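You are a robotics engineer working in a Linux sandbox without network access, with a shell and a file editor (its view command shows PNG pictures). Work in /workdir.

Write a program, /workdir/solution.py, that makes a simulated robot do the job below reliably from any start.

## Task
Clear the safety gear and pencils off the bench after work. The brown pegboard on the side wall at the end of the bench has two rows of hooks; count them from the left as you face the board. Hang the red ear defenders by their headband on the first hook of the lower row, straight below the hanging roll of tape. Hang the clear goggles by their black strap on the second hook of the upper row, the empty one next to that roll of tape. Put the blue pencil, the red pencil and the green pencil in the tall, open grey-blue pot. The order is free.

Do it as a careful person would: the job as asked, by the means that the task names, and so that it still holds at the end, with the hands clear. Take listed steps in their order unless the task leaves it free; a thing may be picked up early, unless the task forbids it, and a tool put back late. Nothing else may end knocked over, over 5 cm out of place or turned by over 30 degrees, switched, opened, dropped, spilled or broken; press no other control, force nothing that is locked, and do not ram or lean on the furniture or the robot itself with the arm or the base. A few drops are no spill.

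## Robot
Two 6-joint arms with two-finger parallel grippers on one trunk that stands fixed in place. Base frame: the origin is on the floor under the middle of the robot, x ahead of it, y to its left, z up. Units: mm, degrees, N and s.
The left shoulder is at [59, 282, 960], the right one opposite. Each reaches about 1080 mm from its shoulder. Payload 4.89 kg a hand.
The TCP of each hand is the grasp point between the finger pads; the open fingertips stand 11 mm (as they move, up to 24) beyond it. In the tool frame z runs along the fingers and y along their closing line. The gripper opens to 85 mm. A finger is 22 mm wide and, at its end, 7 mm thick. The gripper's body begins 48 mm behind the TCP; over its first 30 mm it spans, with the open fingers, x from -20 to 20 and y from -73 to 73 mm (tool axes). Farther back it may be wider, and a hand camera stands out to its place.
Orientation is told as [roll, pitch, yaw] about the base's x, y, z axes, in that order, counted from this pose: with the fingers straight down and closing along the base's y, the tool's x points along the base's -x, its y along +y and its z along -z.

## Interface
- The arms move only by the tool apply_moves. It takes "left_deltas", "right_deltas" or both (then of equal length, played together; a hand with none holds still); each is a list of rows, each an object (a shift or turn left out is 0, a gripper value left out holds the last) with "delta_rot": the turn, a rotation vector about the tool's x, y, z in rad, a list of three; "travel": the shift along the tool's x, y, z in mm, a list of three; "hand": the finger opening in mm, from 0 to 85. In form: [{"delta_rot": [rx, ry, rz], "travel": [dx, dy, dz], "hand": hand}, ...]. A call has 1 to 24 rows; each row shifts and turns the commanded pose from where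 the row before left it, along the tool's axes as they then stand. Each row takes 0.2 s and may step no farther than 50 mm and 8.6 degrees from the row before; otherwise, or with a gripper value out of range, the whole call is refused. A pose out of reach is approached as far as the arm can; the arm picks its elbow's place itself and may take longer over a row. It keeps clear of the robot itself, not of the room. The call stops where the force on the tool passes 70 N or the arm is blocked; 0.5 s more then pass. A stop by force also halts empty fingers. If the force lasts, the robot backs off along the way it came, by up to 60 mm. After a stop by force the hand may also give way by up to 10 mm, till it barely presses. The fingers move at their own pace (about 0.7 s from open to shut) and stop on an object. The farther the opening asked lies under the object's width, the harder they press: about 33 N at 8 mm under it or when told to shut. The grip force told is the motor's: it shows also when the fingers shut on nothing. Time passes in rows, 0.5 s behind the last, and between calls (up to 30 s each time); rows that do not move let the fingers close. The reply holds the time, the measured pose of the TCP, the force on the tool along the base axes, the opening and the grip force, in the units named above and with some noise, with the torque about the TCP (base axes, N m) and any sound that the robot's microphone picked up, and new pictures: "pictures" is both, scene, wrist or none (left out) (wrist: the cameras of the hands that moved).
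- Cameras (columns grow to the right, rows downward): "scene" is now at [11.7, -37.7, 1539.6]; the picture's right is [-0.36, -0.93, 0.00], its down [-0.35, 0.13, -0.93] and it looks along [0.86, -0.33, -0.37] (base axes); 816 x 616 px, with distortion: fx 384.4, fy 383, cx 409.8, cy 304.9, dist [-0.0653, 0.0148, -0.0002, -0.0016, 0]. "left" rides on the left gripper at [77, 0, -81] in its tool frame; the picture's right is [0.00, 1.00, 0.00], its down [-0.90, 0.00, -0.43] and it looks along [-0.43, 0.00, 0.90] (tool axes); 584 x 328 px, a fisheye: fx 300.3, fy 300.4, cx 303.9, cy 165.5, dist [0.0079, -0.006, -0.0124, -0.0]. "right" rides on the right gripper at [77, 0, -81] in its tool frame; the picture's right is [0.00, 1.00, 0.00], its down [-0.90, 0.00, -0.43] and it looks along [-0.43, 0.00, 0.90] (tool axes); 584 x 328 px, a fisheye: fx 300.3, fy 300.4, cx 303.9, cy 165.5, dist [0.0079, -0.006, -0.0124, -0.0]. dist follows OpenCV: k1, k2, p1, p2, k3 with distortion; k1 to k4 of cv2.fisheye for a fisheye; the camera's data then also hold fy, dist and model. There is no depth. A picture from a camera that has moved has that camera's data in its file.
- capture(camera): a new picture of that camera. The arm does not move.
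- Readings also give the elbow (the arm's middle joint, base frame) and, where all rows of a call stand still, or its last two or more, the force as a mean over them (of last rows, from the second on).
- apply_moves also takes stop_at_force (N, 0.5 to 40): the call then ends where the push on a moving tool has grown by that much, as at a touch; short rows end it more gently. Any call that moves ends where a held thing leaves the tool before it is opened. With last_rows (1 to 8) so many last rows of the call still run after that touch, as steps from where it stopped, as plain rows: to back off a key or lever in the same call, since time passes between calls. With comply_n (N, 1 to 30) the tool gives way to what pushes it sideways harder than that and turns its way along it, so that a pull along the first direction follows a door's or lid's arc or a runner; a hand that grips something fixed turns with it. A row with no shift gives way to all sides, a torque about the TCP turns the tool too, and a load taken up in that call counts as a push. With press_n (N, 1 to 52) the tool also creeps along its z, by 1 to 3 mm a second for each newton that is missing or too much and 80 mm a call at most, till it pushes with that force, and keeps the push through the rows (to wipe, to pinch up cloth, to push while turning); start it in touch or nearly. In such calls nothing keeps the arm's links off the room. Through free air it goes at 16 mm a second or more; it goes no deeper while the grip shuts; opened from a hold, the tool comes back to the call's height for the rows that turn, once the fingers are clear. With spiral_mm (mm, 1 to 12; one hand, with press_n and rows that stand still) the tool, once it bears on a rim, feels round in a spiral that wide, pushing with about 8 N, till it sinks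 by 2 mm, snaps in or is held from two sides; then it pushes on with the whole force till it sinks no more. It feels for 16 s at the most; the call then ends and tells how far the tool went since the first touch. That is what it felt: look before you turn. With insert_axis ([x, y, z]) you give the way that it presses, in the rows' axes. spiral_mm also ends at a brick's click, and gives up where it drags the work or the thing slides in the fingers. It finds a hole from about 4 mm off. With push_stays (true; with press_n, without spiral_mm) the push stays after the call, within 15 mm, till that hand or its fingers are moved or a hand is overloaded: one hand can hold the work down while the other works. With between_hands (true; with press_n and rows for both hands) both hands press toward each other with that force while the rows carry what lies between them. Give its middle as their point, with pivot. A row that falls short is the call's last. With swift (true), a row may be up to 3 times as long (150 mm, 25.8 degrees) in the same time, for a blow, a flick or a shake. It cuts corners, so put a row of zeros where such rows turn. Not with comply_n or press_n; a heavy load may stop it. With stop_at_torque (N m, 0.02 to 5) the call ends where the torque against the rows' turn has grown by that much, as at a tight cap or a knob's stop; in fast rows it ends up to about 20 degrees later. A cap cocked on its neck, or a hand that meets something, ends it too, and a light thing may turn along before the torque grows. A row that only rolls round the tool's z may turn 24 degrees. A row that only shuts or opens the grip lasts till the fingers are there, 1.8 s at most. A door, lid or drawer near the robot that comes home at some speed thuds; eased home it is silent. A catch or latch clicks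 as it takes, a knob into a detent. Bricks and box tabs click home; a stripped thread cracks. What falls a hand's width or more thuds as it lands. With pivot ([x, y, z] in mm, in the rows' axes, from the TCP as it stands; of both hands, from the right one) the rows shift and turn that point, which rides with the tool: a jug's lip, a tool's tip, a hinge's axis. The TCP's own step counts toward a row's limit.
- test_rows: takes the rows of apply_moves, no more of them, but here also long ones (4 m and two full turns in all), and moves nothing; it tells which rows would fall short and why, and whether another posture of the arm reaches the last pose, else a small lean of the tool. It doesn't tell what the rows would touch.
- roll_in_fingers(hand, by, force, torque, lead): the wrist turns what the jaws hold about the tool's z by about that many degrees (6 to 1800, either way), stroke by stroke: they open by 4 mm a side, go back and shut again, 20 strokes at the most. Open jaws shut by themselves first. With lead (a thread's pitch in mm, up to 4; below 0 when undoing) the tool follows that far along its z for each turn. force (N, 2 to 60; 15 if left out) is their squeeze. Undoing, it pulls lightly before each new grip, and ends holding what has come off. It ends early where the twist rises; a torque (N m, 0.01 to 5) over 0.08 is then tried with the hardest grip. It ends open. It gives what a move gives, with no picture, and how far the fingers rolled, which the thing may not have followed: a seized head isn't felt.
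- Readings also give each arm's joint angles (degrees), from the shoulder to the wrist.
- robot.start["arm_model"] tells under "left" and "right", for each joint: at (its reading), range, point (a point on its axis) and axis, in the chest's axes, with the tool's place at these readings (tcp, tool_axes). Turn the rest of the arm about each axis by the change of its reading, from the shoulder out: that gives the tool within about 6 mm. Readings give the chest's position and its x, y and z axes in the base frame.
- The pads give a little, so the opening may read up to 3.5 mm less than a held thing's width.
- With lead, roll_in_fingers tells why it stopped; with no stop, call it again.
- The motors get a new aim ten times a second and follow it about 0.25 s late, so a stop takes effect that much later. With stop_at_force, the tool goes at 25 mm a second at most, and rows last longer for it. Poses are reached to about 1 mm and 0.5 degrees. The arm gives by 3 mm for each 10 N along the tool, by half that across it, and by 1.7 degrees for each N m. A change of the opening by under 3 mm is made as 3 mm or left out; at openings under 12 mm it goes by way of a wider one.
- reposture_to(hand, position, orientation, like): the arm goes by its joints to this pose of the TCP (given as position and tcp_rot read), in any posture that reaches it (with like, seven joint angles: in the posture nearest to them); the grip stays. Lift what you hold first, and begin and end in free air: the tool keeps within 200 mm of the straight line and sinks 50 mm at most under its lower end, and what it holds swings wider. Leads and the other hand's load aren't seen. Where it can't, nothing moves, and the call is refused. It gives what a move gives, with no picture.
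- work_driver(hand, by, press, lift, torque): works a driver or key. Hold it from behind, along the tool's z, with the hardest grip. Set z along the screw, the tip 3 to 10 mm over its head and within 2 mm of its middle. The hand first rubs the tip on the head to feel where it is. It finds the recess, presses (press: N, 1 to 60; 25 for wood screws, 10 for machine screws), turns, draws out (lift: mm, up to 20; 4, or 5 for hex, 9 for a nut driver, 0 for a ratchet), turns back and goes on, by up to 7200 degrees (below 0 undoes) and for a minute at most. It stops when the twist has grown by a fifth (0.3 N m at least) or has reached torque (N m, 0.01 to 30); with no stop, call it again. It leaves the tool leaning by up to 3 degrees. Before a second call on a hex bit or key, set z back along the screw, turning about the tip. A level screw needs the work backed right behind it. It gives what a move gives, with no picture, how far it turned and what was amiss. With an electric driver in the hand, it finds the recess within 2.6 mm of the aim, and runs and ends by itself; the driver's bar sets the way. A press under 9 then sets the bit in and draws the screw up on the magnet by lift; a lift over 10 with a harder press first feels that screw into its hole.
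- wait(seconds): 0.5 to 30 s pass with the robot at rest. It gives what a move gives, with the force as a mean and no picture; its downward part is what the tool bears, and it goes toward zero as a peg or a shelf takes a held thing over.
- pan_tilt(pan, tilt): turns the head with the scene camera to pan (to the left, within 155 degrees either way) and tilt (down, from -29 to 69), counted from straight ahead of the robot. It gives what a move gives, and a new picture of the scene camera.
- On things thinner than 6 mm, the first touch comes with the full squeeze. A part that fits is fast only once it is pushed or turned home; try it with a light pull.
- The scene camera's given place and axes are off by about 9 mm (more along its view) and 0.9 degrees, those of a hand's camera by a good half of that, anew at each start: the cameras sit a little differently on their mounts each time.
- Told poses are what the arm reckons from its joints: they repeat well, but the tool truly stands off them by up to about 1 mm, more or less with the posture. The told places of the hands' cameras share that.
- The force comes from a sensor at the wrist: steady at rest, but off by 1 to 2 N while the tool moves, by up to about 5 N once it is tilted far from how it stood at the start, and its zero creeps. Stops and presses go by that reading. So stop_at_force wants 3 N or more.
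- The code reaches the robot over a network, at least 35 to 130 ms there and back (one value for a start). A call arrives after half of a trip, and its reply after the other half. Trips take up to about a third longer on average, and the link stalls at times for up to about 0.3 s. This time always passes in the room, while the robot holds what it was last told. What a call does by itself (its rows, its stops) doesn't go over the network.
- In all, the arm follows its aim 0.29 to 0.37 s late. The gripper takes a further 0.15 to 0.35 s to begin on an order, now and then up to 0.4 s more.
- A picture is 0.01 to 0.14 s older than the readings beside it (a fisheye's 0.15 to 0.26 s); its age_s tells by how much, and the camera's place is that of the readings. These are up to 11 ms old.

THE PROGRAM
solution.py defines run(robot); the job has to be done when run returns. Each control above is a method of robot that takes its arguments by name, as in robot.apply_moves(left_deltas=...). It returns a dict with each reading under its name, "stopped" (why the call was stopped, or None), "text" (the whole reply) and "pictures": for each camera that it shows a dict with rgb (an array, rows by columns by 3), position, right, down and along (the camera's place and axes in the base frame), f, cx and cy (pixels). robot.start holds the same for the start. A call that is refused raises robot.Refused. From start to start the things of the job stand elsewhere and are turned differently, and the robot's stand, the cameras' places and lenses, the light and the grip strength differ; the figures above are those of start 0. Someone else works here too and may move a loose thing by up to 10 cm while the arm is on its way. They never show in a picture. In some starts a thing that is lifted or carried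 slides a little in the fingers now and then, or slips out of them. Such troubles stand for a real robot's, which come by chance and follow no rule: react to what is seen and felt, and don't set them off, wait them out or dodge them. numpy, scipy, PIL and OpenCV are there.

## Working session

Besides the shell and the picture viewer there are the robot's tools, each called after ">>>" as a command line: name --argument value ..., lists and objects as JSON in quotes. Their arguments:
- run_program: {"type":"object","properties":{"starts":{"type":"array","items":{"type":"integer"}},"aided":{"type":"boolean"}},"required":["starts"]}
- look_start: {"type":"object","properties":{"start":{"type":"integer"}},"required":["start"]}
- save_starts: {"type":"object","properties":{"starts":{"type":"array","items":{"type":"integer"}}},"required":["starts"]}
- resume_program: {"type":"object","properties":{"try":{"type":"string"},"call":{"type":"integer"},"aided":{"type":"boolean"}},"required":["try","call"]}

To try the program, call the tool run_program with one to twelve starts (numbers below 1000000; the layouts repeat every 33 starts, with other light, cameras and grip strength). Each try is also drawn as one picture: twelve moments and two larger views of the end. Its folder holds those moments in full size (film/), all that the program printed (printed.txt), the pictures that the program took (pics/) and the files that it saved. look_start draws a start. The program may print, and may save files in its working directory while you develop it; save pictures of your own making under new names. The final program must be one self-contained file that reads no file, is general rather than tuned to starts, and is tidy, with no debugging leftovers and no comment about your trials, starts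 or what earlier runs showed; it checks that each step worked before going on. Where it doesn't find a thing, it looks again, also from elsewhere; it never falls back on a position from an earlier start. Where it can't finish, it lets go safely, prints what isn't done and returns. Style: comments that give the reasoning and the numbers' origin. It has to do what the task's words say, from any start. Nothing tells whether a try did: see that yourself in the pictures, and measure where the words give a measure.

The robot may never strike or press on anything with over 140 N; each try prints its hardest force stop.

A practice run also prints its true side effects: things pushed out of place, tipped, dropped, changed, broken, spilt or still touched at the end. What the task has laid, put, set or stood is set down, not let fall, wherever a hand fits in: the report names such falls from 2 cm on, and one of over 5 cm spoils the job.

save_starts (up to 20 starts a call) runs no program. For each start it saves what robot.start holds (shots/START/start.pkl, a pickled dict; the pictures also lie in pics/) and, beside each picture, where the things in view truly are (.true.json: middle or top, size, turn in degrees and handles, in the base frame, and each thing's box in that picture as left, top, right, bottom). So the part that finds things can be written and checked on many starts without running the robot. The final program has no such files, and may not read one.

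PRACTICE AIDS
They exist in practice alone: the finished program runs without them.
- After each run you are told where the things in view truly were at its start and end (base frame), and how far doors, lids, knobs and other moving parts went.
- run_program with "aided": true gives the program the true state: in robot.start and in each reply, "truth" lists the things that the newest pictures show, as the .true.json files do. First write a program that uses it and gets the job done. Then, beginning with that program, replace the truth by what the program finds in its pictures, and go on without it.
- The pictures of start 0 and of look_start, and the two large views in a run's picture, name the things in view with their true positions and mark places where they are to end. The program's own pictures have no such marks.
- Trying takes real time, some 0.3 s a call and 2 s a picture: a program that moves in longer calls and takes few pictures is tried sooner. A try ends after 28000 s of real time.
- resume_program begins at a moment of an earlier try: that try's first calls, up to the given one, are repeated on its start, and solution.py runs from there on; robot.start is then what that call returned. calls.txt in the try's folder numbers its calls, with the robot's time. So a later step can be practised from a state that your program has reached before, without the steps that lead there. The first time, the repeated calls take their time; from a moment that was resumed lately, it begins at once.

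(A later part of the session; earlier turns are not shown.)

```bash
cd /workdir && sed -n 420,860p solution.py
```

```text
    def scores(self, views, images, board, places):
        """How well the hook fits at each place (board frame). The steel mirrors the room: upright
        parts are bluer than the board, while the stem mirrors the board and is browner still."""
        terms = []
        for view, (blue, tint) in zip(views, images):
            for a, b, stem in self.wires():
                at = view.project(board(places[:, None] + np.linspace(a, b, 10)[1:-1]))
                range_ = np.linalg.norm(board(places[0]) - view.pose.p)
                side = normals_of(at[:, -1:] - at[:, :1]) * max(2.5, 2 * self.WIRE * view.K[0, 0] / range_)
                image = -tint if stem else blue
                ridge = sample(image, at) - (sample(image, at + side) + sample(image, at - side)) / 2
                terms.append((np.tanh(3 * ridge) * view.sees(at)).mean(1))
            if len(self.prongs) > 1:
                half, middle = self.PLATE
                rim = np.array([(i, 0, k) for i in (-1, -0.5, 0, 0.5, 1) for k in (-1, 0, 1)
                                if 1 in (abs(i), abs(k))])
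                inner, outer = (view.project(board(places[:, None] + middle + rim * (half + d))) for d in (-2, 3))
                edge = np.tanh(3 * (sample(blue, inner) - sample(blue, outer))) * view.sees(inner)
                terms += [edge.mean(1)] * 2
        return np.mean(terms, 0)

    def search(self, views, board, low, high, step):
        """The best pose between two corners (board frame), and its score.
        What the corners agree on is taken as known."""
        images = [(blur(np.log(v.rgb[..., 2] + 10), 1.0),
                   blur(np.log((v.rgb[..., 2] + 10) / (v.rgb[..., 0] + 10)), 1.0)) for v in views]
        places = grid(*(np.arange(a, b + 0.1, step) for a, b in zip(low, high)))
        start = places[self.scores(views, images, board, places).argmax()]
        best, score = maximise(lambda v: self.scores(views, images, board, v[None])[0], start, np.sign(high - low))
        return Pose(board(best), board.R), score


# ---------------------------------------------------------------- the things to clear away
# Each has a name, a pose and points on its surface (own frame). find() searches the bench between
# two corners, refit() corrects the pose from a close view; both keep the old pose and return False
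# if the thing is not there.

def standing_at(v):
    """The pose of a thing on the bench from x, y, z and its turn about the vertical."""
    return Pose(v[:3], turn(Z, v[3]))


def ball(centre, radii):
    """Points spread over an ellipsoid."""
    return centre + radii * np.array([heading(a, e) for e in range(-80, 81, 20) for a in range(0, 360, 18)])


class Gear:
    """A thing with a stiff dark loop to hang it by.

    Its frame, as it lies: origin on the bench under the loop's apex, x out through the apex, z up.
    The loop is an arc of an ellipse whose plane dips toward the apex; the band leans by itself
    and thins toward its ends.
    """

    ARC = 105    # the dark part reaches this far to each side of the apex

    def __init__(self, name, half_span, depth, dip, lean, width, thickness, body, red, holds):
        self.name, self.pose, self.red, self.holds = name, None, red, holds
        self.half_span, self.depth, self.thickness = half_span, depth, thickness
        self.outward, self.apex = heading(0, -dip), width / 2 * Z
        self.across = heading(0, 90 - lean)    # along the band's width
        self.upward = heading(0, -lean)        # square to the band at the apex
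        angles = np.linspace(-self.ARC, self.ARC, 31)
        self.line = np.array([self.middle(a) for a in angles])
        self.normals = np.array([self.normal(a) for a in angles])
        thick = self.normals * np.maximum(thickness * (1 - 0.55 * (angles / self.ARC) ** 2), 2)[:, None]
        outline = np.array([(1, 0.8), (0, 1), (-1, 0.8), (-1, -0.8), (0, -1), (1, -0.8)]) / 2
        self.sections = (self.line[:, None] + outline[:, :1] * thick[:, None]
                         + outline[:, 1:] * width * self.across)
        self.body, self.points = body, np.vstack([self.sections.reshape(-1, 3), body])

    def middle(self, angle):
        c, s, _ = heading(angle)
        return self.apex + self.depth * (c - 1) * self.outward + self.half_span * s * Y

    def normal(self, angle):
        c, s, _ = heading(angle)
        return unit(c / (self.depth * self.outward @ self.upward) * self.upward + s / self.half_span * Y)

    def grips(self):
        """Ways to pinch the band from above, as (tool pose in own frame, opening, cost).

        The fingers sit well to one side of the apex, which has to stay free for the hook. The
        camera is on the apex's side; the hand may lean in the pads' plane.
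        """
        for side, (rank, angle), lean in itertools.product((-1, 1), enumerate(self.holds), (12, 0, 24, -12, -24)):
            to_apex = -side * np.cross(self.across, self.normal(side * angle))
            R = axes_from(-self.across, to_apex) @ turn(Y, lean)
            grip = Pose(self.middle(side * angle) - 6 * R[:, 2], R)
            lowest = min(grip(box_corners(finger_boxes(opening)))[:, 2].min() for opening in (0, 30))
            for opening in (30, 22):    # the fingertips stay 3 mm over the bench
                yield (grip.shifted(max(0, 3 - lowest) * self.across), opening,
                       0.3 * rank + (abs(lean - 6) / 25) ** 2 + (30 - opening) / 10)

    def hanging(self, hook, swing=np.zeros(3), lift=0.0, out=Hook.SEAT):
        """Its pose with the apex lift above the hook's stem and out from the board, turned about
        the apex by swing (a rotation vector in the board's axes).

        Its weight comes under the apex at 8 to 14 degrees off the plane it lay in. At 5 degrees
        it has more room to the board, and settles by only a little.
        """
        apex = Pose([0, -out, Hook.BED + self.thickness / 2 + lift], np.eye(3)).nudged(np.r_[0, 0, 0, swing])
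        R = np.column_stack([Z, -X, -Y]) @ turn(Y, -5)
        return hook.pose * apex * Pose(-R @ self.apex, R)

    def contrast(self, views, shades, pose, reach):
        """How much lighter it is just outside both outlines of the loop, on average over the part
        in view: 0.3 to 0.8 at the right pose, about 0 elsewhere."""
        total = count = 0.0
        for view, shade in zip(views, shades):
            at = view.project(pose(self.sections))
            middle = at.mean(1)
            side = normals_of(np.gradient(middle, axis=0))
            spread = ((at - middle[:, None]) * side[:, None]).sum(2)
            low, high = spread.min(1), spread.max(1)
            inset = np.minimum(reach, (high - low) / 2)
            probes = middle + np.array([low - reach, low + inset, high + reach, high - inset])[..., None] * side
            a, b, c, d = sample(shade, probes)
            seen = view.sees(probes).all(0)
            total, count = total + (np.tanh(2 * (a - b)) + np.tanh(2 * (c - d))) @ seen / 2, count + seen.sum()
        return total / max(count, 14)

    def fit(self, views, posed, spread, starts=None):
        """Fits the loop's outline, coarse to fine. posed(v) is the pose for the variables v, which
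        are expected within spread of 0. Returns the pose and its contrast."""
        spread = np.asarray(spread, float)
        best = None
        for sigma, reach in ((2.5, 4.0), (1.3, 2.2), (0.7, 1.4)):
            shades = [blur(v.shade, sigma) for v in views]

            def score(v):
                return self.contrast(views, shades, posed(v), reach) - 0.02 * ((v / spread) ** 2).sum()

            if best is None:
                best = 0 * spread if starts is None else max(starts, key=score)
            best, _ = maximise(score, best, spread * sigma / 8)
        return posed(best), self.contrast(views, shades, posed(best), reach)

    def lying_fit(self, views, pose):
        # Turning about the loop's own middle keeps the turn and the shifts apart in the search.
        hub = Pose(-self.depth * X, np.eye(3))
        return self.fit(views, lambda v: (pose * hub).nudged(np.r_[v[:2], 0, 0, 0, v[2]]) * hub.inverse(),
                        [12, 12, 7], grid(np.arange(-9, 10, 3), np.arange(-9, 10, 3), [0]))

    def refit(self, views):
        pose, score = self.lying_fit(views, self.pose)
        there = score > 0.16    # against its own shadow the band gives 0.25, the bare bench 0.05
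        if there:
            self.pose = pose
        return there

    def held_fit(self, view, held):
        """Where it now sits in the tool frame, and the fit's contrast; it may have slid or turned
        between the pads."""
        pinch = Pose(8 * Z, np.eye(3))
        pose, score = self.fit([view], lambda v: view.tool * pinch.nudged(v) * pinch.inverse() * held,
                               [5, 2, 6, 4, 14, 8],
                               grid([0], [0], [-6, 0, 6, 12], [0], np.arange(-39, 40, 3), np.arange(-12, 13, 3)))
        return view.tool.inverse() * pose, score

    def hangs_on(self, hook, view):
        """Whether the view shows the loop at rest on the hook."""
        apex = Pose(self.apex, np.eye(3))
        hung = self.hanging(hook, 6 * Z) * apex
        _, score = self.fit([view], lambda v: hung.nudged(v) * apex.inverse(), [3, 8, 10, 14, 8, 8],
                            grid([-3, 0, 3], [-6, 0, 6], [-10, 0, 10], [-14, 0, 14], [-6, 0, 6], [-5, 0, 5]))
        return score > 0.25

    def find(self, views, bench, low, high):
        cell, margin = 4.0, 220
        xs, ys = (np.arange(a - margin, b + margin, cell) for a, b in zip(low, high))
        disc = cv2.getStructuringElement(cv2.MORPH_ELLIPSE, (25, 25))
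        darks = [np.minimum(blur(cv2.morphologyEx(v.shade, cv2.MORPH_BLACKHAT, disc), 1.0), 0.6) for v in views]
        reds = [np.clip(np.log((v.rgb[..., 0] + 10) / (v.rgb[..., 1] + 10)) - 0.2, 0, 0.6) for v in views]
        layers = {}

        def layer(images, z):
            """What the views agree on in the level plane z above the bench."""
            key = id(images), round(z / 5)
            if key not in layers:
                pixels = [v.project(grid(xs, ys, [bench + 5 * key[1]])) for v in views]
                seen = np.array([v.sees(at) for v, at in zip(views, pixels)])
                total = sum(sample(image, at) * s for image, at, s in zip(images, pixels, seen))
                layers[key] = (total / np.maximum(seen.sum(0), len(views) / 2)).reshape(len(xs), len(ys))
            return layers[key]

        # Dark on the loop and not dark beside it; red on the cups. That gives about 0.5 each.
        probes = [(darks, self.line, 1.0), (darks, self.line + 22 * self.normals, -0.35),
                  (darks, self.line - 22 * self.normals, -0.35)]
        if len(self.red):
            probes.append((reds, self.red, 1.0))
        pad, found = int(margin / cell), []
        for yaw in range(0, 360, 5):
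            score = 0.0
            for images, points, weight in probes:
                for point in points @ turn(Z, yaw).T:
                    i, j = np.round(point[:2] / cell).astype(int) + pad
                    score = score + weight / len(points) * layer(images, point[2])[
                        i:i + len(xs) - 2 * pad, j:j + len(ys) - 2 * pad]
            i, j = np.unravel_index(score.argmax(), score.shape)
            found.append((score.max(), xs[i + pad], ys[j + pad], yaw))
        rough, x, y, yaw = max(found)
        pose, score = self.lying_fit(views, standing_at([x, y, bench, yaw]))
        # The cups vouch for the headband; the strap has only its own, sharper, outline.
        there = rough > 0.68 if len(self.red) else rough > 0.3 and score > 0.4
        if there:
            self.pose = pose
        return there


def ear_defenders():
    """Sizes from pictures: a padded band on a 107 mm circle, and two cups 100 x 56 x 82 mm."""
    cups = [ball(np.array([-138, y, 42]), np.array([50, 28, 41])) for y in (-34, 34)]
    return Gear("ear defenders", half_span=53.5, depth=54, dip=12, lean=13, width=34, thickness=9,
                body=np.vstack(cups), red=grid([-160, -138, -116], [-42, 42], [58]), holds=(57, 66, 76))


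def goggles():
    """Sizes from pictures: a 20 mm strap that slopes down from a frame 164 mm wide and 76 high."""
    frame = [np.array([-82, 0, z]) - [depth, 80, 0] * heading(a)
             for a in range(-90, 91, 6) for depth in (45, 76) for z in (2, 20, 38, 57, 76)]
    return Gear("goggles", half_span=80.5, depth=60.5, dip=20, lean=0, width=21, thickness=2,
                body=np.array(frame), red=np.empty((0, 3)), holds=(52, 42, 64))


class Pot:
    """Its frame: origin at the middle of its foot."""

    RADIUS, HEIGHT, FLOOR = 50.0, 140.0, 6.0
    SLACK = 14.0    # views from different sides put it up to 8 mm apart; more than this is a move

    def __init__(self):
        self.name, self.pose = "pot", None
        self.points = np.array([self.RADIUS * heading(a) + z * Z for a in range(0, 360, 8)
                                for z in np.linspace(0, self.HEIGHT, 18)])
        self.others = cKDTree(np.empty((0, 3)))    # points on what else stands on the bench

    def outline(self, view, feet):
        """Pixels on the rim (36 first), the foot's front and the two sides, with outward normals."""
        toward = (view.pose.p - feet.mean(0)) * [1, 1, 0]
        graze = np.arccos(min(1.0, self.RADIUS / np.linalg.norm(toward)))
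        angle = np.r_[np.radians(np.arange(0, 360, 10)), np.linspace(-graze, graze, 12), np.repeat([graze, -graze], 9)]
        height = np.r_[[self.HEIGHT] * 36, [0] * 12, np.tile(np.linspace(10, self.HEIGHT - 10, 9), 2)]
        out = np.outer(np.cos(angle), unit(toward)) + np.outer(np.sin(angle), np.cross(Z, unit(toward)))
        along = np.vstack([np.cross(Z, out[:48]), [Z] * 18])
        points = feet[:, None] + self.RADIUS * out + np.outer(height, Z)
        points[:, :36] -= 1.5 * out[:36]    # the middle of the 3 mm wall
        at = view.project(points)
        side = normals_of(view.project(points + along) - at)
        return at, side * np.sign(((view.project(points + out) - at) * side).sum(-1, keepdims=True))

    def scores(self, views, colours, feet, reach):
        """For each place: a pale rim all round a darker mouth, an outline, and a bluish body."""
        core = np.array([32 * heading(a) + z * Z for a in range(0, 360, 72) for z in (20, 55, 90, 125)])
        rim = edge = seen = blue = shown = 0.0
        for view, colour in zip(views, colours):
            (at, out), inside = self.outline(view, feet), view.project(feet[:, None] + core)
            on, inner, outer = (sample(colour, at + k * reach * out) for k in (0, -1.6, 1.3))
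            visible, body = view.sees(at), sample(colour, inside)
            rim = rim + np.tanh(5 * (on - inner)[..., 1]) * visible
            edge = edge + np.tanh(2 * np.linalg.norm(outer - inner, axis=-1)) * visible
            blue = blue + np.clip((body[..., 2] - body[..., 0] + 0.05) / 0.12, 0, 1) * view.sees(inside)
            seen, shown = seen + visible, shown + view.sees(inside)
        least = max(1, len(views) / 3)    # what is hardly in view must not score high
        arcs = rim[:, :36].reshape(-1, 6, 6).sum(2) / np.maximum(seen[:, :36].reshape(-1, 6, 6).sum(2), 4 * least)
        edge = edge.sum(1) / np.maximum(seen.sum(1), 44 * least)
        bluish = np.minimum(blue.sum(1) / np.maximum(shown.sum(1), 1) / 0.6, 1)
        return (np.sort(arcs, 1)[:, :5].mean(1) + edge) / 2 * bluish

    def best_of(self, views, feet, least):
        """Moves it to the best of the places, refined, if that scores over least."""
        feet = feet[self.others.query(feet + 50 * Z, distance_upper_bound=30)[0] > 30]
        if not len(feet):
            return False
        rough, sharp = ([blur(np.log(v.rgb + 10), sigma) for v in views] for sigma in (1.6, 0.9))
        # The outline depends a little on where the pot stands, so it is scored patch by patch.
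        patch = (feet[:, 0] // 80) * 1000 + feet[:, 1] // 80
        score = np.empty(len(feet))
        for key in np.unique(patch):
            score[patch == key] = self.scores(views, rough, feet[patch == key], 2.5)
        start = feet[score.argmax()]
        best, top = maximise(lambda v: self.scores(views, sharp, np.r_[v, start[2]][None], 1.6)[0],
                             start[:2], np.array([2, 2]))
        # A best match that lies just where the pot was is the pot, even if a hand hides part of it.
        stayed = self.pose is not None and np.linalg.norm(best - self.pose.p[:2]) < self.SLACK
        there = (score.max() + top) / 2 > (0.3 if stayed else least)
        if there:
            self.pose = standing_at([*best, start[2], 0])
        return there

    def find(self, views, bench, low, high):
        """From afar a blue machine can score as much as the pot, 0.55; so its rim must also show in
        depth, as a ring. Where over half of a ring shows, nothing else scores over 0.25."""
        feet = grid(np.arange(low[0], high[0], 4), np.arange(low[1], high[1], 4), [bench])
        rim = [(self.RADIUS - 1.5) * heading(a) + self.HEIGHT * Z for a in range(0, 360, 15)]
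        apart = cKDTree(stereo_points(views)).query(feet[:, None] + rim, distance_upper_bound=8)[0]
        return self.best_of(views, feet[(apart < 8).mean(1) > 0.55], 0.4)

    def refit(self, views):
        """From close by the pot scores 0.6 to 0.9, the machines up to 0.45."""
        steps = np.arange(-120, 121, 4)
        return self.best_of(views, self.pose.p + grid(steps, steps, [0]), 0.5)


class Pencil:
    """Its frame: origin at the blunt end of its axis, x toward the point, z up as it lies."""

    LENGTH, PAINTED, RADIUS = 175.0, 157.0, 3.6

    def __init__(self, colour):
        self.colour, self.name, self.pose = colour, colour + " pencil", None
        self.points = grid(np.linspace(0, self.LENGTH, 36), [-self.RADIUS, self.RADIUS], [1])
        self.body = np.empty((0, 3))    # no part of it is in the way of its own grips
        self.others = cKDTree(np.empty((0, 3)))    # points on what else stands on the bench

    def grips(self):
        """Ways to pinch it near an end, as (tool pose in own frame, opening, cost).

        The pot is only 35 mm shorter than the pencil, so the nearer the end, the lower it can be
        set down. The camera is on the free end's side. The pads must reach under the pencil's
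        axis, 3.6 mm over the bench: so the hand leans only along the pencil, and not far.
        """
        for (at, yaw, cost), lean, opening in itertools.product(
                ((13, 0, 0), (148, 180, 0.8), (28, 0, 1.5)), (6, 0, 14, -8), (22, 16)):
            R = turn(Z, yaw) @ axes_from(-Z, X) @ turn(Y, lean)
            # The pads meet the pencil at their lowest corner when they lean, else at their middle.
            grip = Pose(at * X - R @ [-lean / 3, 0, tip_reach(7) - 3], R)
            yield self.on_bench(grip, 7), opening, cost + ((lean - 6) / 12) ** 2 + (22 - opening) / 8

    def on_bench(self, tool, opening):
        """The tool pose (own frame) raised or lowered till the fingers just touch the bench."""
        return tool.shifted(-(tool(box_corners(finger_boxes(opening)))[:, 2].min() + self.RADIUS) * Z)

    def rakes(self, at, way):
        """Ways to push it sideways at this place with the shut fingertips, as (tool pose, cost).

        Their leading edge comes down behind it, or with less room on its shoulder, and the hand
        leans the way it will go. The pads' flat sides push best. The fingers' backs need 6 mm less
        room, but they are bevelled, and leaning farther they would ride over it.
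        """
        styles = ([(roll, lean, PAD_HALF, lean / 40) for roll in (0, 180) for lean in (8, 20, 32)]
                  + [(roll, 28, 7, 2) for roll in (-90, 90)])
        for (roll, lean, half, cost), behind in itertools.product(styles, (8, 4)):
            leaning = turn(np.cross(Z, way), lean)
            edge = leaning @ (half * way - tip_reach(0) * Z)
            tool = Pose(at * X - behind * way - edge, leaning @ axes_from(-Z, turn(Z, roll) @ way))
            yield self.on_bench(tool, 0), cost + (8 - behind) / 4

    def pushed(self, at, shift):
        """Its pose after such a push: it swings about its farther end."""
        hinge = Pose(self.LENGTH * (at < self.LENGTH / 2) * X, np.eye(3))
        angle = np.degrees(np.arctan(shift[1] / (at - hinge.p[0])))
        return self.pose * hinge * standing_at([0, 0, 0, angle]) * hinge.inverse()

    def ends(self, held):
        """The gripped end and the free end, in the tool frame."""
        return sorted(held([0 * X, self.LENGTH * X]), key=np.linalg.norm)

    def upright(self, held, end, azimuth, tilt):
        """The tool pose that puts the free end at end, with the hand pointing along the azimuth
        and the pencil's top tilted that way."""
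        top, foot = self.ends(held)
        R = (axes_from(-heading(azimuth, 90 - tilt), heading(azimuth))
             @ axes_from(foot - top, np.cross(foot - top, Y)).T)
        return Pose(end - R @ foot, R)

    def paint(self, view):
        """How strongly each pixel has this pencil's colour; about 0 on the bench."""
        red, green, blue = np.moveaxis(np.log(blur(view.rgb, 0.6) + 15), -1, 0)
        return {"red": red - green - np.abs(green - blue), "blue": blue - np.maximum(green, red),
                "green": 2 * np.minimum(green - red, green - blue)}[self.colour]

    def strip(self, views, images, pose, along, across):
        """The views' middle value on a patch of the pencil's frame; NaN where none sees it."""
        points = pose(grid(along, across, [0]))
        values = []
        for view, image in zip(views, images):
            at = view.project(points)
            values.append(np.ma.masked_array(sample(image, at), ~view.sees(at)))
        return np.ma.median(np.ma.stack(values), 0).filled(np.nan).reshape(len(along), len(across))

    def hidden(self, views, points):
        """Which of the points lie behind something else in half of the views or more."""
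        sights = [points[:, None] + unit(v.pose.p - points)[:, None] * np.arange(8, 200, 6)[:, None] for v in views]
        return np.mean([(self.others.query(s, distance_upper_bound=6)[0] < 6).any(1) for s in sights], 0) >= 0.5

    def aligned(self, views, pose):
        """The pose with its axis on the streak of paint and its ends on the paint's ends; None
        unless most of the length in view is painted."""
        paints = [self.paint(v) for v in views]
        along, across = np.arange(-30, self.PAINTED + 31, 1.0), np.arange(-14, 14.1, 0.5)
        body = (along > 8) & (along < self.PAINTED - 8)
        for _ in range(3):
            patch = self.strip(views, paints, pose, along, across)
            seen = np.isfinite(patch).all(1)
            if (seen & body).sum() < 30:
                return None
            patch = np.nan_to_num(patch)
            patch -= np.percentile(patch, 25, axis=1, keepdims=True)
            peak = patch.max(1)
            level = max(np.percentile(peak[seen & body], 60), 0.2)
            seen &= (peak > 0.35 * level) | ~self.hidden(views, pose(np.outer(along, X)))
            rows = seen & body & (peak > 0.35 * level)
            if rows.sum() < 25:
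                return None
            weight = np.clip(patch[rows] - 0.6 * peak[rows, None], 0, None)
            slope, offset = np.polyfit(along[rows], weight @ across / weight.sum(1), 1)
            pose = pose * standing_at([0, offset, 0, np.degrees(np.arctan(slope))])
        # Slide a bar of the painted length along the axis; what is hidden counts neither way. Glare
        # may whiten one of its faces, so the best painted one counts.
        painted = np.clip(patch[:, np.abs(across) < 4].max(1) / level - 0.35, -0.35, 0.35) * seen
        slides = np.arange(-28, 29)
        fits = [painted[(along >= s) & (along < s + self.PAINTED)].sum() - 0.01 * abs(s) for s in slides]
        slide = slides[np.argmax(fits)]
        return pose * Pose(slide * X, np.eye(3)) if rows.sum() > 0.8 * (seen & body).sum() and abs(slide) < 28 else None

    def refit(self, views):
        pose = self.aligned(views, self.pose)
        self.pose = pose or self.pose
        return pose is not None

    def find(self, views, bench, low, high):
        """Looks for a thin, long streak of the colour: it scores about 0.3, a paint stain 0.1."""
        cell = 2.0
        xs, ys = (np.arange(a - 90, b + 90, cell) for a, b in zip(low, high))
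        paints = [self.paint(v) for v in views]
        flat = np.nan_to_num(self.strip(views, paints, Pose((bench + self.RADIUS) * Z, np.eye(3)), xs, ys))
        offsets = grid(np.arange(-42, 43), np.arange(-42, 43)) * cell
        found = []
        for yaw in range(0, 180, 3):
            d, n = heading(yaw)[:2], heading(yaw + 90)[:2]
            # A streak stands out on both sides, 10 mm away; a wide patch of the colour does not.
            sides = [cv2.warpAffine(flat, np.column_stack([np.eye(2), s * 10 / cell * n[::-1]]), flat.shape[::-1])
                     for s in (-1, 1)]
            ridge = np.clip(flat - np.maximum(*sides), -0.1, 0.3)
            line = (np.abs(offsets @ d) < self.PAINTED / 2) * np.exp(-(offsets @ n / 2) ** 2)
            score = cv2.filter2D(ridge, -1, (line / line.sum()).reshape(85, 85), borderType=cv2.BORDER_CONSTANT)
            score = score[45:-45, 45:-45]    # its middle lies between the corners
            i, j = np.unravel_index(score.argmax(), score.shape)
            found.append((score.max(), xs[i + 45], ys[j + 45], yaw))
```

```bash
cd /workdir && sed -n 860,1280p solution.py
```

```text
            found.append((score.max(), xs[i + 45], ys[j + 45], yaw))
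        score, x, y, yaw = max(found)
        middle = standing_at([x, y, bench + self.RADIUS, yaw])
        pose = self.aligned(views, middle * Pose(-self.PAINTED / 2 * X, np.eye(3))) if score > 0.14 else None
        if pose is None:
            return False
        # The point is at the end where bare wood, yellower than the bench, follows the paint.
        channel = 1 if self.colour == "red" else 0    # one in which the paint's blur looks least like wood
        woods = [np.log((v.rgb[..., channel] + 15) / (v.rgb[..., 2] + 15)) for v in views]

        def wood(end):
            patch = self.strip(views, woods, end, self.PAINTED + np.arange(4, 12), [-8, -1, 0, 1, 8])
            return np.nan_to_num(patch[:, 1:4].mean() - patch[:, ::4].mean(), nan=0.04)

        self.pose = max(pose, pose * standing_at([self.PAINTED, 0, 0, 180]), key=wood)
        return True

    def held_fit(self, view, tool, held):
        """Where it now sits in the tool frame, from the other hand's view: it may have turned
        about the pads' closing line. The two arms' poses may disagree by a few mm."""
        top, foot = self.ends(held)
        pinch = Pose(top - (top[0] / (foot - top)[0]) * (foot - top), np.eye(3))
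        line = np.linspace(pinch.p, foot, 24)[4:-3]
        paint = self.paint(view)

        def turned(angle):
            return pinch * Pose(0 * Z, turn(Y, angle)) * pinch.inverse()

        def score(angle, offset):
            at = view.project((tool * turned(angle))(line))
            side = normals_of(at[-1] - at[0])
            middle, left, right = (sample(paint, at + (offset + d) * side) for d in (0, -7, 7))
            return (np.clip(middle - np.maximum(left, right), -0.1, 0.4) * view.sees(at)).mean()

        best = max(grid(np.arange(-70, 70.1, 1), np.arange(-5, 6)), key=lambda v: score(*v) - 1e-3 * abs(v[1]))
        if score(*best) < 0.12:
            raise Failed("the pencil is not seen in the hand")
        return turned(best[0]) * held

    def stands_in(self, pot, view):
        """Whether the view shows its paint inside the pot's mouth. It shows 500 square mm of it,
        or as little as 60 from behind another pencil; without it there is none."""
        mouth = pot.pose(np.array([(pot.RADIUS - 7) * heading(a) + pot.HEIGHT * Z for a in range(0, 360, 15)]))
        inside = cv2.fillConvexPoly(np.zeros_like(view.open), view.project(mouth).astype(np.int32), 1) * view.open
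        pixel = np.linalg.norm(mouth.mean(0) - view.pose.p) / view.K[0, 0]
        paint = self.paint(view)
        if not inside.any():
            return False
        area = ((paint - max(np.median(paint[inside > 0]), 0) > 0.25) & (inside > 0)).sum() * pixel ** 2
        return area > 40


# ---------------------------------------------------------------- arms

class Arm:
    """One arm: its kinematics in the posture it starts in (elbow up), its readings and its moves."""

    # From arm_model: upper arm, forearm, the wrist's offsets to the side and ahead, wrist to TCP.
    UPPER, FORE, SIDE, AHEAD, HAND = 425.0, 392.2, 133.5, 100.0, 242.0
    # Joint ranges with a margin. The elbow stays off its full stretch and the fifth joint off the
    # straight wrist; beyond 145 degrees the gripper would fold against the forearm.
    LIMITS = np.array([(-100, 100), (-85, 100), (14, 155), (-58, 265), (18, 145), (-170, 170)])
    INNER = 2 * SIDE    # nearer to the first joint's axis, the wrist would make that joint whirl

    def __init__(self, robot, side):
        self.robot, self.side, self.mount = robot, side, np.zeros(6)
        self.base = np.add(robot.start["chest position"], robot.start["arm_model"][side]["point"][0])
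        self.mirror = np.diag([1, -np.sign(self.base[1]), 1])    # the left arm mirrors the right
        # Its place of rest: out of the other arm's way, over the floor in front of the bench.
        self.home = Pose(self.mirror @ [380, -430, 1250], DOWN)
        self.read(robot.start)

    def read(self, reply):
        told = {key[len(self.side) + 1:]: value for key, value in reply.items() if key.startswith(self.side)}
        self.pose = Pose(told["position"],
                         Rotation.from_euler("xyz", told["tcp_rot"], degrees=True).as_matrix() @ DOWN)
        self.joints, self.opening = np.delete(told["joint angles"], 2), told["grip_width"]

    def forward(self, q):
        """The tool's pose, and the places of the elbow, the three wrist joints and the TCP."""
        wrist = turn(Y, q[1] + q[2] - q[3])
        R = wrist @ turn(X, 90 - q[4]) @ DOWN @ turn(Z, q[5])
        links = [self.UPPER * turn(Y, q[1]) @ Z, self.FORE * turn(Y, q[1] + q[2]) @ Z, self.SIDE * Y,
                 self.AHEAD * wrist @ X, self.HAND * R @ Z]
        frame = self.mirror @ turn(Z, q[0])
        chain = self.base + np.cumsum(links, 0) @ frame.T
        return Pose(chain[-1], frame @ R @ self.mirror), chain

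    def solve(self, pose):
        """The joint angles for a tool pose; None where it is out of reach."""
        R = self.mirror @ pose.R @ self.mirror
        wrist = self.mirror @ (pose.p - self.base) - self.HAND * R[:, 2]
        if np.hypot(*wrist[:2]) < self.INNER:
            return None
        swing = np.arctan2(wrist[1], wrist[0]) - np.arcsin(self.SIDE / np.hypot(*wrist[:2]))
        back = turn(Z, -np.degrees(swing))
        R, wrist = back @ R, back @ wrist
        pitch = np.arctan2(-R[0, 2], -R[2, 2])
        ahead = heading(0, -np.degrees(pitch))
        out, _, up = wrist - self.AHEAD * ahead
        elbow = np.arccos(np.clip((out ** 2 + up ** 2 - self.UPPER ** 2 - self.FORE ** 2)
                                  / (2 * self.UPPER * self.FORE), -1, 1))
        shoulder = np.arctan2(out, up) - np.arctan2(self.FORE * np.sin(elbow),
                                                    self.UPPER + self.FORE * np.cos(elbow))
        q = np.degrees([swing, shoulder, elbow, shoulder + elbow - pitch, np.arccos(np.clip(R[1, 2], -1, 1)),
                        np.arctan2(ahead @ R[:, 1], -ahead @ R[:, 0])])
        q[3] = (q[3] + 75) % 360 - 75
        return q if (np.clip(q, *self.LIMITS.T) == q).all() else None

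    def wrist_radius(self, q):
        return np.linalg.norm((self.forward(q)[1][3] - self.base)[:2])

    def balls(self, q):
        """Centres and radii of balls that cover the links up to the wrist; sizes from pictures."""
        elbow, first, second, third, _ = self.forward(q)[1]
        centres = np.vstack([np.linspace(self.base, elbow, 8), np.linspace(elbow, first, 9)[1:-1],
                             np.linspace(first, second, 4), np.linspace(second, third, 3)[1:]])
        return centres, np.repeat([75.0, 55.0, 66.0], [8, 7, 6])

    def strain(self, poses, *start):
        """For a short straight move through these poses, from the joint angles start if given: 0 well
        inside the joints' limits, 1 at one, infinite beyond. The spare 15 degrees allow corrections."""
        joints = [self.solve(pose) for pose in poses]
        if any(q is None for q in joints) or np.ptp([*start, *joints], axis=0).max() > 120:
            return np.inf
        spare = np.minimum(joints - self.LIMITS[:, 0], self.LIMITS[:, 1] - joints).min()
        return max(0.0, 1 - spare / 15) ** 2

    def play(self, rows, **options):
        try:
            reply = self.robot.apply_moves(**{self.side + "_deltas": rows}, **options)
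        except self.robot.Refused as refusal:
            raise Failed(f"a move of the {self.side} arm was refused: {refusal}") from refusal
        self.read(reply)
        return reply

    def follow(self, poses, step=35.0, touch=None):
        """Goes through the poses in straight lines, step mm a row. With touch (N) it ends at a
        push that hard and returns True; any other stop is a failure."""
        dense = [self.pose]
        for pose in poses:
            start, (distance, angle) = dense[-1], dense[-1].gap(pose)
            count = int(max(distance / step, angle / min(7.0, step / 3))) + 1
            dense += [start.toward(pose, (i + 1) / count) for i in range(count)]
        for first in range(1, len(dense), 22):
            part = [self.pose] + dense[first:first + 22]
            rows = [dict(travel=(a.R.T @ (b.p - a.p)).tolist(),
                         delta_rot=Rotation.from_matrix(a.R.T @ b.R).as_rotvec().tolist())
                    for a, b in zip(part, part[1:])]
            # Two still rows let the arm, which runs 0.35 s late, arrive before it is read.
            stopped = self.play(rows + [{}, {}], **({"stop_at_force": touch} if touch else {}))["stopped"]
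            if stopped:
                if touch and "force" in stopped:
                    return True
                raise Failed(f"the {self.side} arm was stopped: {stopped}")
            if np.any(np.greater(self.pose.gap(part[-1]), (8, 3))):
                raise Failed(f"the {self.side} arm fell short")
        return False

    def grip(self, opening):
        self.play([dict(hand=float(opening)), {}, {}])

    def look(self):
        """A picture with the arm at rest; it is up to 0.26 s older than the readings."""
        picture = self.play([{}], pictures="wrist")["pictures"][self.side]
        return View(picture, self.mount, self.pose, self.opening)


# ---------------------------------------------------------------- keeping clear

class Room:
    """What an arm has to keep clear of: bench, pegboard, what stands about, and the other arm."""

    BOARD_ZONE = 100.0    # the hooks, what hangs on them and the ledge under them stand out this far
    CLEAR = 25.0          # the gap kept in free travel; the arm cuts corners and the map is rough

    def __init__(self, arms, things):
        self.arms, self.things = arms, things
        self.bench, self.front = 0.0, 0.0    # the height of the bench's top, the x of its front edge
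        self.board, self.fixed = None, np.empty((0, 3))

    def other(self, arm):
        return self.arms[arm is self.arms[0]]

    def obstacles(self, arm, but=None, alone=False):
        """A tree of the points on all that stands about, but for one thing; and on the other arm,
        unless that will have made way."""
        parts = [self.fixed] + [t.pose(t.points) for t in self.things if t is not but and t.pose is not None]
        if not alone:
            other = self.other(arm)
            parts += [ball(*b) for b in zip(*other.balls(other.joints))]
            parts += [other.pose(ball(-back * Z, [100, 75, 50])) for back in (20, 90, 160)]
        return cKDTree(np.vstack(parts))

    def gap(self, tree, arm, pose, opening, load=None, q=None):
        """The least distance, up to 40 mm, from hand, links and load (points in the tool frame)
        to the obstacles. Without joint angles q, it is minus infinity for a pose out of reach."""
        q = arm.solve(pose) if q is None else q
        if q is None:
            return -np.inf
        centres, radii = arm.balls(q)
        gaps = [hand_gap(tree.data[tree.query_ball_point(pose(-110 * Z), 200)], pose, opening),
                (tree.query(centres, distance_upper_bound=120)[0] - radii).min()]
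        if load is not None:
            points = pose(load)
            gaps += [tree.query(points, distance_upper_bound=40)[0].min(),
                     (cKDTree(points).query(centres)[0] - radii).min()]
        return min(gaps)

    def board_gap(self, arm, q):
        """How far the links stay off the zone before the pegboard. The link that comes nearest
        does so with a flat end, 12 mm inside its ball."""
        centres, radii = arm.balls(q)
        return (-self.board.inverse()(centres)[:, 1] - radii).min() - self.BOARD_ZONE + 12

    def free_gap(self, tree, arm, q, load):
        """The gap at these joint angles, with the bench's top and the pegboard's zone counted too."""
        pose = arm.forward(q)[0]
        points = pose(np.vstack([box_corners(hand_boxes(arm.opening))] + ([] if load is None else [load])))
        gaps = [self.gap(tree, arm, pose, arm.opening, load, q), points[:, 2].min() - self.bench]
        if self.board is not None:
            gaps += [-self.board.inverse()(points)[:, 1].max() - self.BOARD_ZONE, self.board_gap(arm, q)]
        return min(gaps)

    def way(self, arm, goal, carried=None, load=None):
        """Tool poses along a clear way to the goal. It is straight in the joints, so that it stays
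        within their ranges; where that is not clear it rises at its ends or bends in the middle."""
        tree = self.obstacles(arm, carried)
        start, end = np.clip(arm.joints, *(arm.LIMITS + [0.5, -0.5]).T), arm.solve(goal)
        if end is None or self.free_gap(tree, arm, end, load) < 0:
            raise Failed(f"the {arm.side} arm has no room at its goal")
        # The way may be as tight as its ends are, but no tighter.
        need = min(self.CLEAR, *(self.free_gap(tree, arm, q, load) - 3 for q in (start, end)))
        inner = min(arm.INNER, arm.wrist_radius(start) - 3)
        here, middle = arm.forward(start)[0], arm.forward((start + end) / 2)[0]
        bends = grid([0, -130], [0, -130, 130], [0, 130, 260])
        for rise, bend, sink in sorted(itertools.product((0, 70, 160), bends, (0, 70, 160)),
                                       key=lambda v: v[0] + np.linalg.norm(v[1]) + v[2]):
            vias = [pose.shifted(by) for pose, by in ((here, rise * Z), (middle, bend), (goal, sink * Z)) if by.any()]
            joints = [start] + [arm.solve(via) for via in vias] + [end]
            if any(q is None for q in joints):
                continue
            # A step of 3 degrees moves the hand by 45 mm at the most, less than its own thickness.
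            steps = [q for a, b in zip(joints, joints[1:])
                     for q in np.linspace(a, b, int(np.abs(b - a).max() / 3) + 2)[1:]][:-1]
            if all(arm.wrist_radius(q) >= inner and self.free_gap(tree, arm, q, load) >= need for q in steps):
                return [arm.forward(q)[0] for q in steps] + [goal]
        raise Failed(f"the {arm.side} arm has no clear way")

    def travel(self, arm, goal, carried=None, load=None):
        arm.follow(self.way(arm, goal, carried, load), 45 if carried is None else 30)


# ---------------------------------------------------------------- the job

def tightness(gap):
    """The cost of passing this close; the hand's and the map's errors add up to about 4 mm."""
    return np.inf if gap < 4 else (max(0.0, 15 - gap) / 7) ** 2


def cheapest(options, what):
    """The option, a tuple that begins with its cost, that costs least."""
    best = min(options, key=lambda option: option[0], default=[np.inf])
    if best[0] == np.inf:
        raise Failed(f"no clear way {what}")
    return best


class Job:
    TRIES = 5
    HALVES = np.arange(460, -90, -90), np.arange(-500, -40, 90)    # camera places along the bench
    BOARD_EYES = (380, -390, 1480), (450, -400, 1560), (520, -420, 1490)    # to see all the pegboard
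    EMPTY = 2.5    # shut on nothing the fingers read 0; on the thinnest thing, the strap, 4.5
    # The loop's way onto its hook, as (added yaw, lift, out): before the board, before the tip,
    # over the seat, and on it. A lift of 32 clears the tip by 16, less where the loop curves down.
    HANG_WAY = (15, 32, 200), (4, 32, 125), (0, 32, Hook.SEAT), (0, 0, Hook.SEAT)

    def __init__(self, robot):
        self.arms = self.right, self.left = Arm(robot, "right"), Arm(robot, "left")
        # The lower row's first hook has two prongs, the upper row's second has one.
        self.hooks = {ear_defenders(): Hook((-10.5, 10.5)), goggles(): Hook((0,))}
        self.pot, self.pencils = Pot(), [Pencil(colour) for colour in ("blue", "red", "green")]
        self.room = Room(self.arms, [*self.hooks, self.pot, *self.pencils])
        self.todo = [*self.hooks, *self.pencils]
        self.tried = {thing: [] for thing in self.todo}    # the tool poses that each was reached for with
        self.holding = None    # arm, thing and the tool's pose at the grip, while a thing is held

    # ---- looking

    def park(self, arm):
        if arm.pose.gap(arm.home)[0] > 10:
            self.room.travel(arm, arm.home)

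    def looks(self, arm, opening, cameras):
        """Yields views from those of the cameras (eye, along, top) that the arm can get to."""
        if abs(arm.opening - opening) > 3:
            arm.grip(opening)
        for camera in cameras:
            try:
                way = self.room.way(arm, aim_camera(*camera))
            except Failed:
                continue
            arm.follow(way, 45)
            yield arm.look()

    def views(self, arm, opening, cameras):
        views = tuple(self.looks(arm, opening, cameras))
        if len(views) < 2:
            raise Failed(f"the {arm.side} arm finds too few places to look from")
        return views

    def nearer_arm(self, place):
        """The arm on that side of the bench, with the other one parked."""
        arm = self.right if place[1] < -60 else self.left
        self.park(self.room.other(arm))
        return arm

    def sweep(self, ys, x=490, pitch=-52):
        """Views of the bench from 450 mm over it, and the corners of the part that they show.
        Their zigzag gives level edges parallax too."""
        views = self.views(self.nearer_arm([x, np.mean(ys)]), 0, [
            ([x, y, 1300] + 35 * (-1) ** i * heading(0, pitch + 90), heading(0, pitch), -X) for i, y in enumerate(ys)])
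        return views, (520, min(ys) - 175), (980, max(ys) + 130)

    def find(self, thing, views, low, high):
        """Searches the views for a thing. Pencils seen in or over the pot do not lie on the bench."""
        if thing in self.pencils and self.pot.pose is not None:
            for view in views:
                view.hide(self.pot.pose(self.pot.points * [1.2, 1.2, 1.25]))
        # No thing's middle lies beyond the bench's front edge, which the map gives to 30 mm.
        return thing.find(views, self.room.bench, np.maximum(low, [self.room.front - 30, -np.inf]), high)

    def find_nearby(self, thing):
        """Searches round the thing's last place; it may have been moved by 100 mm."""
        if thing.pose is None:
            return False
        middle = thing.pose(thing.points.mean(0))
        views, _, _ = self.sweep(middle[1] + np.array([-120, -40, 40, 120]))
        return self.find(thing, views, middle[:2] - 230, middle[:2] + 230)

    def find_anywhere(self, thing):
        """Searches the whole bench, then once more from steeper views that see behind things."""
        thing.pose = None
        return any(self.find(thing, *self.sweep(ys, *where)) for where in ((), (590, -70)) for ys in self.HALVES)

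    def survey(self):
        room = self.room
        for arm in self.arms:
            arm.mount = calibrate(self.views(arm, 85, [(arm.mirror @ eye, heading(0, -85), -X)
                                                       for eye in ([600, -240, 1250], [560, -420, 1250])]))
        halves = [self.sweep(ys) for ys in self.HALVES]
        points = np.vstack([stereo_points(views) for views, _, _ in halves])
        room.bench = bench_height(points)
        room.front = np.percentile(points[np.abs(points[:, 2] - room.bench) < 4, 0], 5)
        for thing in room.things:
            # The gear is likelier at the pegboard's end of the bench, the rest in its middle.
            if not any(self.find(thing, *half) for half in halves[::-1 if thing in self.hooks else 1]):
                self.find_anywhere(thing)
        room.fixed = standing_obstacles(points, room.bench,
                                        [t.pose(t.points) for t in room.things if t.pose is not None])
        # The map includes the pot if that was not found; a search for it must then go everywhere.
        for thing in self.pencils + [self.pot] * (self.pot.pose is not None):
            thing.others = cKDTree(room.fixed)

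    def board_cameras(self, middle):
        """Places 250 mm round a point before the board, far enough apart to give its depth. For
        the squarer ones the hand is rolled, or the wrist would fold too far."""
        into = self.room.board.R[:, 1]
        square = np.degrees(np.arctan2(into[1], into[0]))
        return [(middle - 250 * heading(square + a, e), heading(square + a, e + 6), top)
                for a, e, top in ((21, 10, -Z), (36, 24, -Z), (10, 40, X - Z), (1, 24, X - Z), (11, -4, X - Z))]

    def find_hooks(self):
        """Finds the hooks still wanted from the roll of tape, then measures them from close by.
        If that fails it looks again from higher up, then from farther along the wall."""
        self.park(self.left)
        for aside in np.array([(0, 0, 0), (-20, -20, 60), (60, 20, -20)]):
            try:
                far = self.views(self.right, 85, [(eye + aside, heading(-55, 10), -Z) for eye in self.BOARD_EYES])
                board = find_board(far)
                tape, self.room.board = find_tape(far, board), board
                # Straight below the tape, and the next to its right; the tape's middle is 40 mm under its row.
                windows = ((-15, 0, -280), (15, 0, -90)), ((90, 0, 15), (270, 0, 60))
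                for hook, (low, high) in zip(self.hooks.values(), windows):
                    if hook.pose is None:
                        self.measure_hook(hook, far, tape + low, tape + high)
            except Failed as failure:
                print("pegboard:", failure)
            if all(hook.pose is not None for hook in self.hooks.values()):
                return

    def measure_hook(self, hook, far, low, high):
        """In the near views the hook scores 0.33 to 0.5, the bare board under 0.2. The window
        is wide enough that a match one prong off loses to the right one."""
        rough, _ = hook.search(far, self.room.board, low, high, 3)
        near = self.views(self.right, 85, self.board_cameras(rough(-40 * Y)))
        middle = self.room.board.inverse()(rough.p)
        pose, score = hook.search(near, self.room.board, middle - [28, 12, 28], middle + [28, 12, 28], 2)
        if score > 0.25:
            hook.pose = pose

    def watch_pot(self, watcher, azimuth):
        """A view in which the free hand's camera has found the pot. It looks square to the plane
        in which the other hand, pointing along the azimuth, brings a pencil."""
        foot, side = self.pot.pose.p, -watcher.mirror[1, 1]
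        eyes = [foot + distance * heading(azimuth + side * off) + 330 * Z
                for off in (85, 100, 70, 115) for distance in (340, 400)]
        for view in itertools.islice(self.looks(watcher, 85, [(e, foot + 200 * Z - e, -Z) for e in eyes]), 3):
            if self.pot.refit([view]):
                return view
        self.pot.pose = None
        raise Failed("the pot is not seen")

    def in_place(self, things):
        """Those of the things that are seen on their hooks or in the pot, in up to three views."""
        seen = []
        for gear, hook in self.hooks.items():
            if gear in things and hook.pose is not None:
                self.park(self.left)
                views = self.looks(self.right, 85, self.board_cameras(hook.pose([0, -100, -40])))
                if any(gear.hangs_on(hook, view) for view in itertools.islice(views, 3)):
```

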